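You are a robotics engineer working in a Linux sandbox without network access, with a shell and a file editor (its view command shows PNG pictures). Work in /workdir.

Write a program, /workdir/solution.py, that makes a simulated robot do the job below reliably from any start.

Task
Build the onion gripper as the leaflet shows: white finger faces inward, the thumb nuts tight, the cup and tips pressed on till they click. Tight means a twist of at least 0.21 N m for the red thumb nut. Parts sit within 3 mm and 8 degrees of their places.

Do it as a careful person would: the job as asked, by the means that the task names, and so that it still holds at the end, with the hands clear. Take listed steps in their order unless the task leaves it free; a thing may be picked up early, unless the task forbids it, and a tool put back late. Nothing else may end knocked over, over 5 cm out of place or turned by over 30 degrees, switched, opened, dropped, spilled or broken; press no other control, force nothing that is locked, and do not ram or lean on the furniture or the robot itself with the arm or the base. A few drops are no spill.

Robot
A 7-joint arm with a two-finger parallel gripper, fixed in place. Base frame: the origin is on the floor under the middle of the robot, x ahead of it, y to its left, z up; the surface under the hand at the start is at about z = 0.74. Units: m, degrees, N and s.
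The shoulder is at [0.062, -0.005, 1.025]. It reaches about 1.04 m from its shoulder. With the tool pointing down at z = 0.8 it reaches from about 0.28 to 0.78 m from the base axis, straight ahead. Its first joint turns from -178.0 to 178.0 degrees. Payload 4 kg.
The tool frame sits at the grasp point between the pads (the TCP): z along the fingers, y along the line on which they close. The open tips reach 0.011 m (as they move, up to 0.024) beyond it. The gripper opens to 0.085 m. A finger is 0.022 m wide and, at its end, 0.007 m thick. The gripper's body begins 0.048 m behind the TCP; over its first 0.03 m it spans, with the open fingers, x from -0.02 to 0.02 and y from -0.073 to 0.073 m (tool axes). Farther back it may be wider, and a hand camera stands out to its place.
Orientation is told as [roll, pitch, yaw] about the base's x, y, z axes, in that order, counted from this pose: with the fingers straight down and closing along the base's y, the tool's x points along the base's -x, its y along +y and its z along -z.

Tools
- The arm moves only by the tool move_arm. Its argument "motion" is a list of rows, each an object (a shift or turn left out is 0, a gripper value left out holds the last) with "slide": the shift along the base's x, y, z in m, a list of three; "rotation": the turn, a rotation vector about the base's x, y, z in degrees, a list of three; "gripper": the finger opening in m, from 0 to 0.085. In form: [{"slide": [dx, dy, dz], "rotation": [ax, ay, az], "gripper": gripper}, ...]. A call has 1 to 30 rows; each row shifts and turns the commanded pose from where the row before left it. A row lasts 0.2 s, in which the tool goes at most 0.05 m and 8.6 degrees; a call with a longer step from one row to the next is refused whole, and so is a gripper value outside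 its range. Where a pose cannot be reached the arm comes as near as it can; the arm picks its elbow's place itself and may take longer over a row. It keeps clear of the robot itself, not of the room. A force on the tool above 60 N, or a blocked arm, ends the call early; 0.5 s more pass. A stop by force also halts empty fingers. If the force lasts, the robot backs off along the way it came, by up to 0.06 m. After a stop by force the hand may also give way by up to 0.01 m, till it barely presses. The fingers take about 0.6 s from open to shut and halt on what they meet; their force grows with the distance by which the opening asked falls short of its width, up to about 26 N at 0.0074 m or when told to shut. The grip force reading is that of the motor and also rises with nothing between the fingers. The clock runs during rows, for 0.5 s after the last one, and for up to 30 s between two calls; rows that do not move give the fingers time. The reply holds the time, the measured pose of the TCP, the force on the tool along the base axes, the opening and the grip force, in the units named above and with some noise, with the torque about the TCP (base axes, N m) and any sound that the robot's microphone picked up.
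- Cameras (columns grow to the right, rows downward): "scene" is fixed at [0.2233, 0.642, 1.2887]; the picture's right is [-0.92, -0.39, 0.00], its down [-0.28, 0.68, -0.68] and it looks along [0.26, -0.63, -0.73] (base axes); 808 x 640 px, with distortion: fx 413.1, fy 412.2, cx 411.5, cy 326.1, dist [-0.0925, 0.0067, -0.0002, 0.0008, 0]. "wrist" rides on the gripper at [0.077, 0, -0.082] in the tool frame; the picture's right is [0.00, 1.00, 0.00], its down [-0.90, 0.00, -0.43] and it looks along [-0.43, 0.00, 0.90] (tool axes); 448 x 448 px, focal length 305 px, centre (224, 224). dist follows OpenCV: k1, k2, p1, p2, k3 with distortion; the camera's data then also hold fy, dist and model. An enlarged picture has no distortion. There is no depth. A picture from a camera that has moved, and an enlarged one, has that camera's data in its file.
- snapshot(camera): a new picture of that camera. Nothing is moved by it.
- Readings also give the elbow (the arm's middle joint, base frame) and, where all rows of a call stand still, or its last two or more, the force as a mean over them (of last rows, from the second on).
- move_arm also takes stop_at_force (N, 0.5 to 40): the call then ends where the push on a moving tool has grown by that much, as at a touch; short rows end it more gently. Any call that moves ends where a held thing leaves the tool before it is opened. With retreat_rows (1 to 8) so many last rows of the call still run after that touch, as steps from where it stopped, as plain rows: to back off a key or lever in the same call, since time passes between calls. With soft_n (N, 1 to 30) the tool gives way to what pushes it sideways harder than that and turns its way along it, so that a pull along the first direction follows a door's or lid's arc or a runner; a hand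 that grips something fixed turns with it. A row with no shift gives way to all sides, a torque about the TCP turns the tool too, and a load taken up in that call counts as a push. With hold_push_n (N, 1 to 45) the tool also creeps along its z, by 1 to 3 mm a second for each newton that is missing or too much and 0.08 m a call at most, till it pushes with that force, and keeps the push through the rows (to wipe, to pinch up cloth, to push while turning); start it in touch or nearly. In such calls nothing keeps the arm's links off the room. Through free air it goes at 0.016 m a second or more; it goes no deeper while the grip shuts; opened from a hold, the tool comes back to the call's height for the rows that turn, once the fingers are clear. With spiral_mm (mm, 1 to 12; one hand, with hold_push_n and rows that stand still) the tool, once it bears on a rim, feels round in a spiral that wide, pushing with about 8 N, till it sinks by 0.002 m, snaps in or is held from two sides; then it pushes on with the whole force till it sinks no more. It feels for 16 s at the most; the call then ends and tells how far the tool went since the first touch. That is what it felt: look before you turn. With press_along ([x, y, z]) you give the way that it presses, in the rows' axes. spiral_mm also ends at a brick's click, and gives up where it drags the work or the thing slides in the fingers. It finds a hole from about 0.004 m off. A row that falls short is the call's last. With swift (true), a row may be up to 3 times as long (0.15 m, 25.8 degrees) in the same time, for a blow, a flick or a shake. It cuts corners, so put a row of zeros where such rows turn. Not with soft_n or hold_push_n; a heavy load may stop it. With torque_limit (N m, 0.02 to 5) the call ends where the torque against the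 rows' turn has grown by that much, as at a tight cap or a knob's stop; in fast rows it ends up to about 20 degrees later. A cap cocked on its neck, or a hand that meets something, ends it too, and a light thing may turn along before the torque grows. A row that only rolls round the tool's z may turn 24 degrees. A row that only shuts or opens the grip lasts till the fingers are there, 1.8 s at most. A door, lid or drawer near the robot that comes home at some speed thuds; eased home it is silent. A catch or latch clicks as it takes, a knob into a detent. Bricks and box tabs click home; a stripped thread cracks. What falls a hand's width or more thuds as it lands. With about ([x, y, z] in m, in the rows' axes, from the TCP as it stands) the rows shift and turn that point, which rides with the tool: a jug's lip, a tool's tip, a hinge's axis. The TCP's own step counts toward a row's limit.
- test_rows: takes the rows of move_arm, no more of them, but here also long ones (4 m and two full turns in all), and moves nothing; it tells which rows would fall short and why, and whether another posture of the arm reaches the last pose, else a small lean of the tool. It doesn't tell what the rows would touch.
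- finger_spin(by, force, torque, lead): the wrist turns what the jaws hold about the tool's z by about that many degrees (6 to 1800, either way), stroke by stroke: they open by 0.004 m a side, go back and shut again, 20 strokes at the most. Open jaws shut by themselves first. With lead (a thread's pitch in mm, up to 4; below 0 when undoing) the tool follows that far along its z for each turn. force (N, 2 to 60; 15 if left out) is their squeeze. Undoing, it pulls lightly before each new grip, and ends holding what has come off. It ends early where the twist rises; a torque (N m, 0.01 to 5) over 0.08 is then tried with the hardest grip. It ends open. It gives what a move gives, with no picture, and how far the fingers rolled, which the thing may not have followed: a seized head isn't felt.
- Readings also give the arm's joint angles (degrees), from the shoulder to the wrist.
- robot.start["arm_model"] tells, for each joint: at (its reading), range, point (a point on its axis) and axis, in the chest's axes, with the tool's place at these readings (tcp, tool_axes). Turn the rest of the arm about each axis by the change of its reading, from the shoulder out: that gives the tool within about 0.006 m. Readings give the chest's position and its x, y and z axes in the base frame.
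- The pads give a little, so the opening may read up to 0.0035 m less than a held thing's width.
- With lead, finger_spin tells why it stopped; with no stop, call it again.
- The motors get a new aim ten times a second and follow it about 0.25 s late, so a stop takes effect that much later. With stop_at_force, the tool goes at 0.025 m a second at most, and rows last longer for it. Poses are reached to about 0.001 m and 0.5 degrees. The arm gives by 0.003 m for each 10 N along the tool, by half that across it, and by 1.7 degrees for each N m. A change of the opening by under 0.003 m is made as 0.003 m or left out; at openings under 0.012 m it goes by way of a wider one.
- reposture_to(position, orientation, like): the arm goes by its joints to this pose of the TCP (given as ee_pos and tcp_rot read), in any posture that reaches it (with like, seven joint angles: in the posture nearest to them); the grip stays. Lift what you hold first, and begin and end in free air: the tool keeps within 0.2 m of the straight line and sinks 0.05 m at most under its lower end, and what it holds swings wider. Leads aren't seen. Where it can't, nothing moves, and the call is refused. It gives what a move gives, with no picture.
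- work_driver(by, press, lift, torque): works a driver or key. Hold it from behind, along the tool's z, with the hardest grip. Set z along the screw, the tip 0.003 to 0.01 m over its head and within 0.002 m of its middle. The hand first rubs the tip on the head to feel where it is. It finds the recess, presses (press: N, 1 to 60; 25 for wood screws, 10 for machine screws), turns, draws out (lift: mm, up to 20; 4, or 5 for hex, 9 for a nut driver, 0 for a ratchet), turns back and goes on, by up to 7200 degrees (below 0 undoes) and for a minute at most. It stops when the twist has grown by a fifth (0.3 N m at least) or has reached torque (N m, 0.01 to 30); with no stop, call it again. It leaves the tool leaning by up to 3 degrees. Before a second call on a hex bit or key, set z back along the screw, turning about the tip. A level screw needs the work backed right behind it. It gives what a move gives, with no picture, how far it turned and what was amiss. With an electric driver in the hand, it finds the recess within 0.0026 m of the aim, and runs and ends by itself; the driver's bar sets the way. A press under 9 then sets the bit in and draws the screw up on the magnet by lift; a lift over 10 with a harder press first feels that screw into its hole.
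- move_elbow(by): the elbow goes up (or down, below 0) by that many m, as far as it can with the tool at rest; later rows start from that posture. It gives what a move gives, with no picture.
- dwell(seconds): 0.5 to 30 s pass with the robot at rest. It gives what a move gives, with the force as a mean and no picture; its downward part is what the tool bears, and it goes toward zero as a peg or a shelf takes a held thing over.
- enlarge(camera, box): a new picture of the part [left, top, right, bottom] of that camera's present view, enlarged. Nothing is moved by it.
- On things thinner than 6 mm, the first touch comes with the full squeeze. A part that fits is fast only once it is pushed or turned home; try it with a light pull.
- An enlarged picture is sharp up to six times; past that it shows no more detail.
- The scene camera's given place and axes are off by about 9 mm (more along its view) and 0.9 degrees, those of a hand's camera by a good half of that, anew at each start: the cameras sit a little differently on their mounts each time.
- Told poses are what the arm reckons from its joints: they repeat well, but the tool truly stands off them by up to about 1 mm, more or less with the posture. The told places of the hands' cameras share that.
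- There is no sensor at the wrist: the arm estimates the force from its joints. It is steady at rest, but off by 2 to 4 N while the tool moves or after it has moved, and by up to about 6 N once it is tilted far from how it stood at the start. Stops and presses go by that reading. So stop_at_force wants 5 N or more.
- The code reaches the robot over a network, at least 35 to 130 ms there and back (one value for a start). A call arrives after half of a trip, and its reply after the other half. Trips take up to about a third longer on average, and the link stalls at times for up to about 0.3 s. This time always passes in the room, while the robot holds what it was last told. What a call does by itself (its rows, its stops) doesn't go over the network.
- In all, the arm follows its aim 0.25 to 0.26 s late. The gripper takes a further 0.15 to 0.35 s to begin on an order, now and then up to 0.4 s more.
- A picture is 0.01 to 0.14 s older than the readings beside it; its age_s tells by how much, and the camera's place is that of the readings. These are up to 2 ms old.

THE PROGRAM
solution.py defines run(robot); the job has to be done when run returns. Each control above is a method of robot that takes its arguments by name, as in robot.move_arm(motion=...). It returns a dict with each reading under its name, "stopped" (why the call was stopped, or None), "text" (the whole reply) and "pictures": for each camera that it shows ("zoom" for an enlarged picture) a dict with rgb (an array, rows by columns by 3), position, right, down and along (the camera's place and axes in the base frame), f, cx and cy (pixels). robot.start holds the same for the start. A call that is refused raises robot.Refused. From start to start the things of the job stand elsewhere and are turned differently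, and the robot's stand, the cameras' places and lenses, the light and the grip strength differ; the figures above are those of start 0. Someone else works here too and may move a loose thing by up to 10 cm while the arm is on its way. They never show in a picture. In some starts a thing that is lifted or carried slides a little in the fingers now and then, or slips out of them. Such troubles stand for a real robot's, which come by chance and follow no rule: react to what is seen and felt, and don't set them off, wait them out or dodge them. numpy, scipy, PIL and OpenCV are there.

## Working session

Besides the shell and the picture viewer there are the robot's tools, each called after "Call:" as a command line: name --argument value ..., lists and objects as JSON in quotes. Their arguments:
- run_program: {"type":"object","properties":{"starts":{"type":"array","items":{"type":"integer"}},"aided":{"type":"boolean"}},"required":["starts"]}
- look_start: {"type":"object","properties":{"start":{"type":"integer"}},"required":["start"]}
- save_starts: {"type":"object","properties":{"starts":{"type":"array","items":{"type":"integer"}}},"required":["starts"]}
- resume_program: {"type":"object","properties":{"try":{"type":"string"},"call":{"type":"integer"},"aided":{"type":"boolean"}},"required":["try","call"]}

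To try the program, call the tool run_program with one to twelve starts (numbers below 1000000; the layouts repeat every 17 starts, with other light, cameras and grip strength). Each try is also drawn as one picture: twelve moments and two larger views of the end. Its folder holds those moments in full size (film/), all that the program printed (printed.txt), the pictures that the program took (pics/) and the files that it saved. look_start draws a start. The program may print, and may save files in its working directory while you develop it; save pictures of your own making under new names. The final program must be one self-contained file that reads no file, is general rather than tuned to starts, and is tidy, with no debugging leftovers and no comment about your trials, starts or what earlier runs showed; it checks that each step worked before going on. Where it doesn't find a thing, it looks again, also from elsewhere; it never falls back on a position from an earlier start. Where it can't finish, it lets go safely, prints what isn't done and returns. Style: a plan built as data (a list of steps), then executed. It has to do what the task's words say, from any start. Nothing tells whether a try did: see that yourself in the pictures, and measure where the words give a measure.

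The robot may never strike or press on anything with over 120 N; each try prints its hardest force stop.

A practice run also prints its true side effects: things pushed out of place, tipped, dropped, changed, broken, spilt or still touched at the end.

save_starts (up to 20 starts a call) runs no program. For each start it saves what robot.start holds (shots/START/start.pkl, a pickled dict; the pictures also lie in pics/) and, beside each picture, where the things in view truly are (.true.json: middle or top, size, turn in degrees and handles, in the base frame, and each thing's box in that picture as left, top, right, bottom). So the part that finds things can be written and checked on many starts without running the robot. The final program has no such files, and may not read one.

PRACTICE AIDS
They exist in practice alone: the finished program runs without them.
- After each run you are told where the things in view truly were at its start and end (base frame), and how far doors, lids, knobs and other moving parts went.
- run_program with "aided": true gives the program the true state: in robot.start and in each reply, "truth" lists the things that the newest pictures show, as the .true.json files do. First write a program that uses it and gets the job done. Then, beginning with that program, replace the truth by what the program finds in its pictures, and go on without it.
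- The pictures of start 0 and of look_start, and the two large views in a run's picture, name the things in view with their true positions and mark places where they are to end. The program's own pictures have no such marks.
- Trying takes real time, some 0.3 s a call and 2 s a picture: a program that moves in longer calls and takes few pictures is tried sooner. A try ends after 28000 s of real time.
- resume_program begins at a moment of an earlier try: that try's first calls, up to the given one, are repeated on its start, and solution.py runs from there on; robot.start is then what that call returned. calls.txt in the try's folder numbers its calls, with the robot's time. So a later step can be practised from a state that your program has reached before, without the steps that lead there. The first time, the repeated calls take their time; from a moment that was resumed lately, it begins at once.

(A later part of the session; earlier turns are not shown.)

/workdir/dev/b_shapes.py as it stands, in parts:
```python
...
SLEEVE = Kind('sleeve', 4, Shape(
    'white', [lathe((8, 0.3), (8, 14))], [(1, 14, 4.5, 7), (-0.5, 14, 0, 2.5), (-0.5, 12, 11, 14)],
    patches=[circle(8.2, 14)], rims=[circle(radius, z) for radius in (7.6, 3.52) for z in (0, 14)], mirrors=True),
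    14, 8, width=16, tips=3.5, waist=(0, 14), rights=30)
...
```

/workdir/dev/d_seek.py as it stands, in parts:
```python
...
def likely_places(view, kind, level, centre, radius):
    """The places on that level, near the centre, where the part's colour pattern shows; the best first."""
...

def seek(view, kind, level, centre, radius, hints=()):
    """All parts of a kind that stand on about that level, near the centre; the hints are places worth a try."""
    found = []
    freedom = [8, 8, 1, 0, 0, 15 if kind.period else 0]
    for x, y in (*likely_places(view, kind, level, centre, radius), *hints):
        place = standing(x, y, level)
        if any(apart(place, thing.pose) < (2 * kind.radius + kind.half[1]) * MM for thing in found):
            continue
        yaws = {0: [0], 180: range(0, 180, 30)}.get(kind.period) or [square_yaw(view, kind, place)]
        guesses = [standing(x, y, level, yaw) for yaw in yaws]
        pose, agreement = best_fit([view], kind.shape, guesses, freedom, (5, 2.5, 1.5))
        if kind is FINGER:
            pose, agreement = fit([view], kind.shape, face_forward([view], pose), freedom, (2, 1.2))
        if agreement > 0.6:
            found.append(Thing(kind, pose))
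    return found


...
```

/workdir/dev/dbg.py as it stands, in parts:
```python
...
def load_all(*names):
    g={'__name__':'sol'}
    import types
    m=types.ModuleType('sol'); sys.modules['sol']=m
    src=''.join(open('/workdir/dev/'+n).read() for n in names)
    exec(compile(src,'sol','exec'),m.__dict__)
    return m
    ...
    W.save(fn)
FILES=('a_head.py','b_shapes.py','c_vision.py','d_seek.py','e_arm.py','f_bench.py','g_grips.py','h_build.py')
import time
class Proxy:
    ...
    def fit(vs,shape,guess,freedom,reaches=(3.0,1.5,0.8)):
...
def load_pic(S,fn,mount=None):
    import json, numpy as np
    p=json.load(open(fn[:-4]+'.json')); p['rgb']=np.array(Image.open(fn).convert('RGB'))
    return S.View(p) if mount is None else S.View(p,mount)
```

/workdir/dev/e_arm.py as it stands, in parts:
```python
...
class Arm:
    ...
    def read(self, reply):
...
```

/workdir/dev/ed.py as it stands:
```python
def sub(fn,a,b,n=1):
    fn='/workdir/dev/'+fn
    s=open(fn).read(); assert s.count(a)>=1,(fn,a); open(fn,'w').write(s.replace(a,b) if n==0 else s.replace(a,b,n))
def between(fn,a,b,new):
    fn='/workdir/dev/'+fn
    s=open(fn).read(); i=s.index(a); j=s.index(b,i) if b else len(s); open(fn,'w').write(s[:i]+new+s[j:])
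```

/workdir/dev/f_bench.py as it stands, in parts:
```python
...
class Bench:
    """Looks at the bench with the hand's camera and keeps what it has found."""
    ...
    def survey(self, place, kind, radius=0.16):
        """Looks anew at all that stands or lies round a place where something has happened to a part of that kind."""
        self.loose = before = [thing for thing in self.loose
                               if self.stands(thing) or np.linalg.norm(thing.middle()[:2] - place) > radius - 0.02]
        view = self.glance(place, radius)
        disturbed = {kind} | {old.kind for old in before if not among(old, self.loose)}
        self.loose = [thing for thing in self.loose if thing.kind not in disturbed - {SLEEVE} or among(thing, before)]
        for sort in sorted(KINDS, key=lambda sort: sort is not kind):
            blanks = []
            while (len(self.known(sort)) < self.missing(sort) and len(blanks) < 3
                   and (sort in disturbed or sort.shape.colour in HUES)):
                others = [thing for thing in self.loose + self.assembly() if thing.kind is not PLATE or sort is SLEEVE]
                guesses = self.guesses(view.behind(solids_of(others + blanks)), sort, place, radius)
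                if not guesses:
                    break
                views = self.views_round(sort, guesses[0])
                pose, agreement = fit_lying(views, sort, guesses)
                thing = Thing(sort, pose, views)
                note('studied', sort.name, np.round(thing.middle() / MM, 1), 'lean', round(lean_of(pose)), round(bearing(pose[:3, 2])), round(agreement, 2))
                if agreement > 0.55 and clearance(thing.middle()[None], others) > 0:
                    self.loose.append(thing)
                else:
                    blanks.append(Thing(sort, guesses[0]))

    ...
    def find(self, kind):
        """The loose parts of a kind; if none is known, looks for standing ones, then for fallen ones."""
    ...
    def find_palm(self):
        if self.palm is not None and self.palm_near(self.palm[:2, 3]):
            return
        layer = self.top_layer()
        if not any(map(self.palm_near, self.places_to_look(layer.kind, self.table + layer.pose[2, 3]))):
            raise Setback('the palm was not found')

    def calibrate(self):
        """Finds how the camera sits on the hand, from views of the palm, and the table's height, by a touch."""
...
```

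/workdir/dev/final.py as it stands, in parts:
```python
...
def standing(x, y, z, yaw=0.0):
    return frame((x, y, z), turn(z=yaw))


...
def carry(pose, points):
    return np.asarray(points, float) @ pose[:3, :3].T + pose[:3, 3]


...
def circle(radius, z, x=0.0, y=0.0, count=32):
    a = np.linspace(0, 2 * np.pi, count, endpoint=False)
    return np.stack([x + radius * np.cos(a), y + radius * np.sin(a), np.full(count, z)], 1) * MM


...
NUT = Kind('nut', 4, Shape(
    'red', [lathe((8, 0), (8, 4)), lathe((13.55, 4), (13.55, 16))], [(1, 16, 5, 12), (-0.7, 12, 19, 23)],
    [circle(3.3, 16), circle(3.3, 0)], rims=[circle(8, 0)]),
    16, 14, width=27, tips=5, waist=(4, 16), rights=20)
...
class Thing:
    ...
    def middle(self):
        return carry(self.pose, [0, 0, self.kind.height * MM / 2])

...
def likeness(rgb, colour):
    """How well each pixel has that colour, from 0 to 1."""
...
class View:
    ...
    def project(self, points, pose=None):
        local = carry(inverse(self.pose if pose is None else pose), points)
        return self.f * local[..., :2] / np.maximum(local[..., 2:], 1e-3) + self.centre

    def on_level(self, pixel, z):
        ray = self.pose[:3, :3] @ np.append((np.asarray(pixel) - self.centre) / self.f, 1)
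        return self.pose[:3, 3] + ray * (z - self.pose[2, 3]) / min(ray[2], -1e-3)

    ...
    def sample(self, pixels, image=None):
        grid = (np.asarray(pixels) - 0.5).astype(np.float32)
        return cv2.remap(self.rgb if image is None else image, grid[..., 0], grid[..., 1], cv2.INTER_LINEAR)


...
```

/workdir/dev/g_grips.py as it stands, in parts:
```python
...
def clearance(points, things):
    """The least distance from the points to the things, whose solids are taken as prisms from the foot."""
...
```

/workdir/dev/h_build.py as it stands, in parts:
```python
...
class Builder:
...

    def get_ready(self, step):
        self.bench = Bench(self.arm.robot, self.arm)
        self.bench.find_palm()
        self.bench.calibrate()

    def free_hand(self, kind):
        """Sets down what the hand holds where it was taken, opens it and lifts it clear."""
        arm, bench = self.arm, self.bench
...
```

```bash
cd /workdir; cat > dev/t32.py <<'E'
import sys,glob,pickle,json,os,re; sys.path.insert(0,'/workdir/dev')
from dbg import *
S=load_all(*FILES)
from sol import *
def truth(start):
    d=json.load(open('/workdir/shots/%d/pics/000_scene.true.json'%(start%17)))
    return np.array([t['centre'][:2] for t in d['things'] if 'sleeve' in t['name']])
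rows=[]
for run in sorted(glob.glob('runs/04[49]_*')+glob.glob('runs/048_*')):
    start=int(run.split('start')[1]); T=truth(start)
    be=pickle.load(open(run+'/state02.pkl','rb'))['bench']
    notes=open(run+'/notes.txt').read()
    last=int(re.search(r'\[(\d+) \d+s\] ===== sleeve 2',notes).group(1))
    n=0
    for fn in sorted(glob.glob(run+'/pics/*_zoom.json'),key=lambda f:int(os.path.basename(f).split('_')[0])):
        k=int(os.path.basename(fn).split('_')[0]); d=json.load(open(fn))
        if k>last or d['position'][2]<1.08 or d['f']>500: continue
        v=load_pic(S,fn[:-5]+'.png',be['mount']); v.rgb=v.rgb*np.float32(be['balance'])
        c=v.on_level(v.size/2,be['table'])[:2]; level=be['table']+0.004
        for x,y in likely_places(v,SLEEVE,level,c,0.22):
            pose,q=fit([v],SLEEVE.shape,standing(x,y,level),[8,8,1,0,0,0],(5,2.5,1.5))
            if q<0.45: continue
            px=v.project(carry(pose,np.stack([circle(r,14) for r in (4.5,5.5,6.5)])))
            top=v.sample(px); out=v.sample(v.project(carry(pose,np.stack([circle(r,7) for r in (13,15)]))))
            hole=v.sample(v.project(carry(pose,np.stack([circle(r,14) for r in (0.5,1.5)]))))
            g=top.mean(2)
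            rows.append((start,k,np.linalg.norm(T-pose[:2,3],axis=1).min()<0.006,q,likeness(top,'white').mean(),g.std()/g.mean(),g.mean()/np.median(out.mean(2)),g.mean()/hole.mean(),*pose[:2,3]))
pickle.dump(rows,open('/tmp/sl.pkl','wb'))
a=np.array(rows,float)
for lab in (1,0):
    m=a[:,2]==lab; print(lab,m.sum())
    for j,n in ((3,'agree'),(4,'white'),(5,'spread'),(6,'vs out'),(7,'vs hole')): print('  ',n,np.round(np.percentile(a[m,j],[0,1,5,25,50,75,95,99,100]),2))
print(np.round(a[(a[:,2]==0)&(a[:,3]>0.58)],3))
print(np.round(a[(a[:,2]==1)&(a[:,3]<0.72)],3))
E
python3 -c "import numpy as np; np.set_printoptions(suppress=True,linewidth=150); exec(open('dev/t32.py').read())"
```

```text
Traceback (most recent call last):
  File "<string>", line 1, in <module>
    import numpy as np; np.set_printoptions(suppress=True,linewidth=150); exec(open('dev/t32.py').read())
                                                                          ~~~~^^^^^^^^^^^^^^^^^^^^^^^^^^^
  File "<string>", line 27, in <module>
ValueError: operands could not be broadcast together with shapes (0,) (2,) 
```

```bash
cd /workdir; python3 - <<'E'
import json
for s in range(17):
    d=json.load(open('/workdir/shots/%d/pics/000_scene.true.json'%s))
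    print(s,sum('sleeve' in t['name'] for t in d['things']),end='; ')
E
python3 - <<'E'
s=open('/workdir/dev/t32.py').read()
s=s.replace("T=truth(start)","T=np.array(pickle.load(open(run+'/state06.pkl','rb'))['bench']['places'])[1:,:2]; T=np.vstack([T,truth(start).reshape(-1,2)])")
s=s.replace("rows=[]","rows=[]; np.set_printoptions(suppress=True,linewidth=150)")
open('/workdir/dev/t32.py','w').write(s)
E
python3 dev/t32.py
```

```text
0 4; 1 4; 2 4; 3 4; 4 4; 5 4; 6 4; 7 4; 8 4; 9 4; 10 4; 11 4; 12 4; 13 4; 14 0; 15 4; 16 4; 1 293
   agree [0.6  0.76 0.83 0.93 0.97 1.   1.   1.   1.  ]
   white [0.35 1.   1.   1.   1.   1.   1.   1.   1.  ]
   spread [0.01 0.01 0.01 0.02 0.02 0.02 0.03 0.04 0.38]
   vs out [1.49 1.73 1.8  1.9  1.95 1.99 2.09 2.16 2.25]
   vs hole [1.42 2.52 2.69 3.05 3.78 5.04 6.71 7.23 7.6 ]
0 336
   agree [0.45 0.45 0.45 0.48 0.52 0.56 0.64 0.69 0.8 ]
   white [0.2  0.28 0.31 0.58 0.68 0.87 1.   1.   1.  ]
   spread [0.03 0.03 0.07 0.23 0.3  0.35 0.49 0.59 1.53]
   vs out [0.59 0.67 0.79 1.05 1.23 1.33 1.56 1.93 3.39]
   vs hole [0.77 0.96 0.99 1.25 1.4  1.66 2.65 3.88  nan]
[[100.     33.      0.      0.593   0.373   0.218   1.28    1.316   0.392   0.402]
 [100.     77.      0.      0.606   0.802   0.225   1.055   1.37    0.602   0.393]
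 [101.      4.      0.      0.581   0.37    0.461   1.048   1.323   0.498   0.539]
 [101.      4.      0.      0.643   0.596   0.239   1.215   1.346   0.575   0.497]
 [101.     32.      0.      0.621   0.733   0.259   0.972   1.348   0.349   0.66 ]
 [104.     65.      0.      0.593   0.73    0.333   0.94    1.503   0.622   0.581]
 [104.     67.      0.      0.63    0.997   0.13    1.451   1.545   0.67    0.643]
 [104.     76.      0.      0.6     0.614   0.297   1.279   1.513   0.598   0.612]
 [104.     79.      0.      0.606   0.638   0.329   1.386   1.305   0.613   0.613]
 [104.     79.      0.      0.618   0.467   0.499   1.261   1.59    0.621   0.636]
 [106.     31.      0.      0.647   0.344   0.249   1.229   1.226   0.356   0.471]
 [110.     30.      0.      0.618   0.293   0.295   1.275   1.185   0.402   0.425]
 [110.     30.      0.      0.667   0.707   0.19    1.055   0.979   0.174   0.505]
 [111.     32.      0.      0.636   0.296   0.298   1.266   1.171   0.477   0.434]
 [ 34.     35.      0.      0.636   0.659   0.506   0.66    1.741   0.498   0.599]
 [ 34.     71.      0.      0.593   0.816   0.352   0.846   2.729   0.74    0.479]
 [ 34.     71.      0.      0.63    0.849   0.34    0.961   2.015   0.75    0.418]
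 [ 34.     71.      0.      0.581   0.843   0.335   1.037   1.972   0.779   0.391]
 [ 34.     71.      0.      0.593   0.933   0.27    0.872   1.942   0.617   0.494]
 [ 34.     74.      0.      0.63    0.774   0.293   1.021   1.649   0.739   0.441]
 [ 34.     80.      0.      0.618   0.942   0.239   0.883   3.155   0.593   0.675]
 [ 34.     84.      0.      0.647   0.588   0.404   1.109   1.428   0.517   0.563]
 [ 34.     87.      0.      0.667   0.752   0.326   1.29    1.541   0.515   0.562]
 [ 34.     87.      0.      0.606   0.659   0.309   1.282   1.589   0.525   0.561]
 [ 35.     79.      0.      0.594   0.764   0.386   0.862   2.859   0.751   0.653]
 [ 36.     81.      0.      0.647   0.463   0.481   1.384   1.712   0.627   0.622]
 [ 36.     85.      0.      0.625   0.628   0.311   1.326   1.582   0.617   0.598]
 [ 50.     76.      0.      0.647   0.663   0.301   1.325   1.627   0.683   0.616]
 [112.     85.      0.      0.593   0.601   0.282   1.218   1.416   0.696   0.375]
 [112.     95.      0.      0.594   0.572   0.284   1.229   1.365   0.697   0.375]
 [112.    138.      0.      0.64    0.98    0.176   1.193   1.782   0.703   0.362]
 [112.    138.      0.      0.6     0.952   0.25    0.85    1.92    0.682   0.399]
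 [112.    138.      0.      0.6     0.807   0.313   0.73    1.307   0.707   0.399]
 [113.     93.      0.      0.63    0.638   0.277   0.684   1.307   0.734   0.482]
 [113.     93.      0.      0.593   0.672   0.286   1.132   1.368   0.728   0.457]
 [116.     31.      0.      0.588   0.346   0.262   1.366   1.238   0.548   0.039]
 [116.     33.      0.      0.63    0.295   0.213   1.188   1.26    0.544   0.042]
 [118.     33.      0.      0.588   0.356   0.338   1.222   1.33    0.466   0.577]
 [119.      6.      0.      0.682   0.801   0.482   1.143   0.766   0.657   0.38 ]
 [119.     33.      0.      0.6     1.      0.073   1.219   1.028   0.482   0.563]
 [119.     75.      0.      0.6     0.802   0.39    0.847   2.853   0.619   0.7  ]
 [119.     77.      0.      0.778   0.847   0.352   0.895   3.103   0.68    0.615]
 [119.     81.      0.      0.6     0.883   0.342   1.492   1.296   0.529   0.574]
 [119.     81.      0.      0.667   0.667   0.428   1.216   1.456   0.335   0.463]
 [119.     85.      0.      0.588   0.699   0.375   1.165   1.459   0.517   0.564]
 [119.     89.      0.      0.8     0.597   0.386   1.289   1.75    0.381   0.426]
 [119.     89.      0.      0.6     0.374   0.292   1.441   1.44    0.392   0.43 ]
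 [119.     89.      0.      0.581   0.619   0.329   1.398   1.566   0.506   0.581]
 [119.     89.      0.      0.594   0.672   0.369   1.154   1.462   0.517   0.564]
 [119.    114.      0.      0.615   0.2     1.53    0.677     inf   0.511   0.568]
 [119.    132.      0.      0.692   0.244   1.471   0.594     inf   0.511   0.57 ]
 [121.      6.      0.      0.6     0.99    0.135   1.451   0.978   0.375   0.319]
 [121.     69.      0.      0.588   0.302   0.306   1.308   1.217   0.458   0.525]
 [121.     74.      0.      0.706   0.614   0.343   1.323   1.465   0.597   0.612]
 [121.     74.      0.      0.686   0.499   0.498   1.309   1.659   0.63    0.627]
 [121.     86.      0.      0.594   0.812   0.33    1.25    2.1     0.633   0.592]
 [121.    129.      0.      0.618   0.638   0.33    1.447   1.509   0.596   0.612]
 [121.    134.      0.      0.606   0.734   0.348   1.239   1.568   0.599   0.606]
 [123.     31.      0.      0.647   0.354   0.318   1.308   1.313   0.405   0.422]
 [123.     36.      0.      0.6     0.339   0.295   1.254   1.274   0.4     0.424]
 [123.     36.      0.      0.63    0.4     0.49    1.096   1.539   0.264   0.56 ]]
[[112.    179.      1.      0.704   1.      0.039   1.926   3.788   0.702  -0.039]
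 [112.    183.      1.      0.704   1.      0.045   1.955   3.82    0.711  -0.076]
 [119.     89.      1.      0.6     0.354   0.377   1.486   1.424   0.341   0.473]]/workdir/dev/t32.py:27: RuntimeWarning: divide by zero encountered in scalar divide
  rows.append((start,k,np.linalg.norm(T-pose[:2,3],axis=1).min()<0.006,q,likeness(top,'white').mean(),g.std()/g.mean(),g.mean()/np.median(out.mean(2)),g.mean()/hole.mean(),*pose[:2,3]))
numpy/lib/_function_base_impl.py:4671: RuntimeWarning: invalid value encountered in subtract
  diff_b_a = subtract(b, a)
```

```bash
cd /workdir; grep -h "studied sleeve" runs/*/notes.txt | awk '{print $NF}' | sort -n | tr '\n' ' '; echo; grep "studied sleeve" runs/*/notes.txt | awk '$NF>0.53' | cut -c1-110
python3 - <<'E'
s=open('/workdir/dev/t32.py').read()
s=s.replace("'/pics/*_zoom.json'","'/pics/*_wrist.json'").replace("if k>last or d['position'][2]<1.08 or d['f']>500: continue","if k>last+90 or k<50: continue").replace("c=v.on_level(v.size/2,be['table'])[:2]","c=v.on_level(v.size/2,be['table'])[:2]").replace("c,0.22)","c,0.14)")
s=s.replace("g.mean()/np.median(out.mean(2))","(g.mean()-hole.mean())/g.std()").replace("'vs out'","'contrast'").replace("runs/04[49]_*')+glob.glob('runs/048_*')","runs/04[49]_*')").replace("a[:,3]>0.58","(a[:,3]>0.58)&(a[:,6]>3)").replace("a[:,3]<0.72","(a[:,3]<0.86)&(a[:,3]>0.6)&(a[:,6]<6)")
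open('/workdir/dev/t33.py','w').write(s)
E
python3 dev/t33.py 2>/dev/null
```

```text
0.2 0.23 0.26 0.27 0.28 0.28 0.29 0.3 0.3 0.31 0.31 0.32 0.32 0.35 0.35 0.36 0.39 0.41 0.42 0.43 0.44 0.45 0.5 0.54 0.56 0.69 0.82 0.88 
runs/025_start15/notes.txt:[118 155s] studied sleeve [779.6  55.6 751.2] lean 0 0 0.88
runs/027_start22/notes.txt:[111 138s] studied sleeve [739.2 102.3 751.4] lean 0 0 0.82
runs/041_start50/notes.txt:[145 186s] studied sleeve [611.6 394.6 783.4] lean 0 0 0.69
runs/049_start112/notes.txt:[90 127s] studied sleeve [716.7 397.4 752.9] lean 78 -156 0.54
runs/049_start112/notes.txt:[105 155s] studied sleeve [702.8 369.2 757.7] lean 78 -50 0.56
1 196
   agree [0.72 0.76 0.85 0.9  0.95 0.98 1.   1.   1.  ]
   white [0.67 0.81 1.   1.   1.   1.   1.   1.   1.  ]
   spread [0.01 0.01 0.01 0.01 0.01 0.02 0.02 0.38 0.51]
   contrast [  1.32   1.92  31.8   41.96  54.22  66.22  85.45 102.17 122.21]
   vs hole [3.03 3.54 3.8  4.1  4.32 4.54 5.07 5.49 6.19]
0 131
   agree [0.45 0.45 0.45 0.46 0.48 0.52 0.58 0.65 0.68]
   white [0.03 0.14 0.36 0.56 0.88 1.   1.   1.   1.  ]
   spread [0.04 0.04 0.05 0.17 0.26 0.42 0.59 0.68 1.46]
   contrast [-1.18 -1.12 -0.74  0.13  0.78  1.09  1.88  2.32  2.43]
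   vs hole [0.79 0.82 0.89 1.01 1.35 1.69 2.55 2.94  nan]
[]
[[100.     94.      1.      0.821   0.853   0.311   2.503   4.496   0.728   0.076]
 [106.    104.      1.      0.795   0.811   0.372   1.93    3.552   0.608   0.024]
 [111.    108.      1.      0.718   0.673   0.508   1.318   3.026   0.666   0.066]
 [123.    104.      1.      0.744   0.762   0.431   1.703   3.766   0.609   0.024]]
```

```bash
cd /workdir; cat > /tmp/e4.py <<'E'
import sys; sys.path.insert(0,'/workdir/dev')
from ed import *
import os; os.chdir('/workdir/dev')
sub('d_seek.py','''def seek(view, kind''','''def plain_ring(view, pose):
    """Whether the picture shows the top of a sleeve there: an even, bright ring round a dark hole."""
    ring, hole = (view.sample(view.project(carry(pose, [circle(radius, SLEEVE.height) for radius in radii]))).mean(2)
                  for radii in ((4.5, 5.5, 6.5), (0.5, 1.5)))
    return ring.mean() - hole.mean() > 5 * ring.std()


def seek(view, kind''')
sub('d_seek.py','''        if agreement > 0.6:
            found.append''','''        if agreement > 0.6 and (kind is not SLEEVE or plain_ring(view, pose)):
            found.append''')
sub('f_bench.py','''if agreement > 0.55 and clearance(thing.middle()[None], others) > 0:''','''if agreement > (0.62 if sort is SLEEVE else 0.55) and clearance(thing.middle()[None], others) > 0:''')
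sub('h_build.py','''    def get_ready(self, step):
        self.bench = Bench(self.arm.robot, self.arm)
        self.bench.find_palm()
        self.bench.calibrate()
''','''    def get_ready(self, step):
        """Finds the palm and checks the camera on it; the look for the nuts also finds the pale parts near them."""
        self.bench = Bench(self.arm.robot, self.arm)
        self.bench.find_palm()
        self.bench.calibrate()
        self.bench.find(NUT)
''')
E
python3 /tmp/e4.py; python3 dev/build.py; grep -h "SETBACK" runs/04[49]_*/notes.txt | sed -E 's/^\[[0-9]+ [0-9]+s\] SETBACK [a-z]+ ?[0-9]? [a-z]+ //; s/ \[.*//' | sort | uniq -c; grep -h "looked for" runs/04[49]_*/notes.txt | grep -v sleeve\ \\[ | cut -c1-200 | head -40 | awk '{print $5,$6,$7,$8, NF-7}' | tr '\n' ';'
```

```text
never read: ['__init__', '_']
unused in bed_down {'step'}
unused in get_ready {'step'}
1998 lines; long: []
      1 the cup does not stand as it seemed to
      1 the cup has shifted in the hand
      3 the cup is not gripped squarely
      2 the finger is not gripped squarely
      2 the nut does not stand as it seemed to
      1 the sleeve did not go in
      3 the sleeve does not stand as it seemed to
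      3 the sleeve is no longer where it was seen
      1 the sleeve is not gripped squarely
      1 the tip does not stand as it seemed to
      1 there is no way to take the part
stem [0.445 0.424] ['tip', 10;plate [0.788 0.404] ['cup', 9;plate [0.899 0.08 ] 11;stem [0.261 0.6 ] 9;stem [0.303 0.573] ['tip', 8;stem [0.233 0.526] ['tip', 8;plate [0.819 0.578] ['tip', 9;plate [0.732 0.179] ['nut', 10;stem [0.275 0.531] ['tip', 9;stem [0.432 0.602] ['tip', 6;stem [0.226 0.522] ['tip', 9;stem [0.398 0.511] ['tip', 10;stem [0.303 0.48 ] 10;stem [0.351 0.403] ['tip', 10;stem [0.262 0.48 ] 11;stem [0.329 0.461] ['tip', 10;stem [0.31 0.385] ['tip', 10;stem [0.388 0.468] ['tip', 10;stem [0.305 0.514] ['tip', 9;stem [0.234 0.463] ['tip', 9;stem [0.436 0.139] ['tip', 8;stem [0.432 0.399] ['tip', 10;stem [0.288 0.603] ['tip', 8;stem [0.299 0.579] ['tip', 8;stem [0.22 0.491] ['tip', 8;stem [0.271 0.503] ['tip', 9;stem [0.437 0.607] ['tip', 7;stem [0.247 0.498] ['tip', 9;
```

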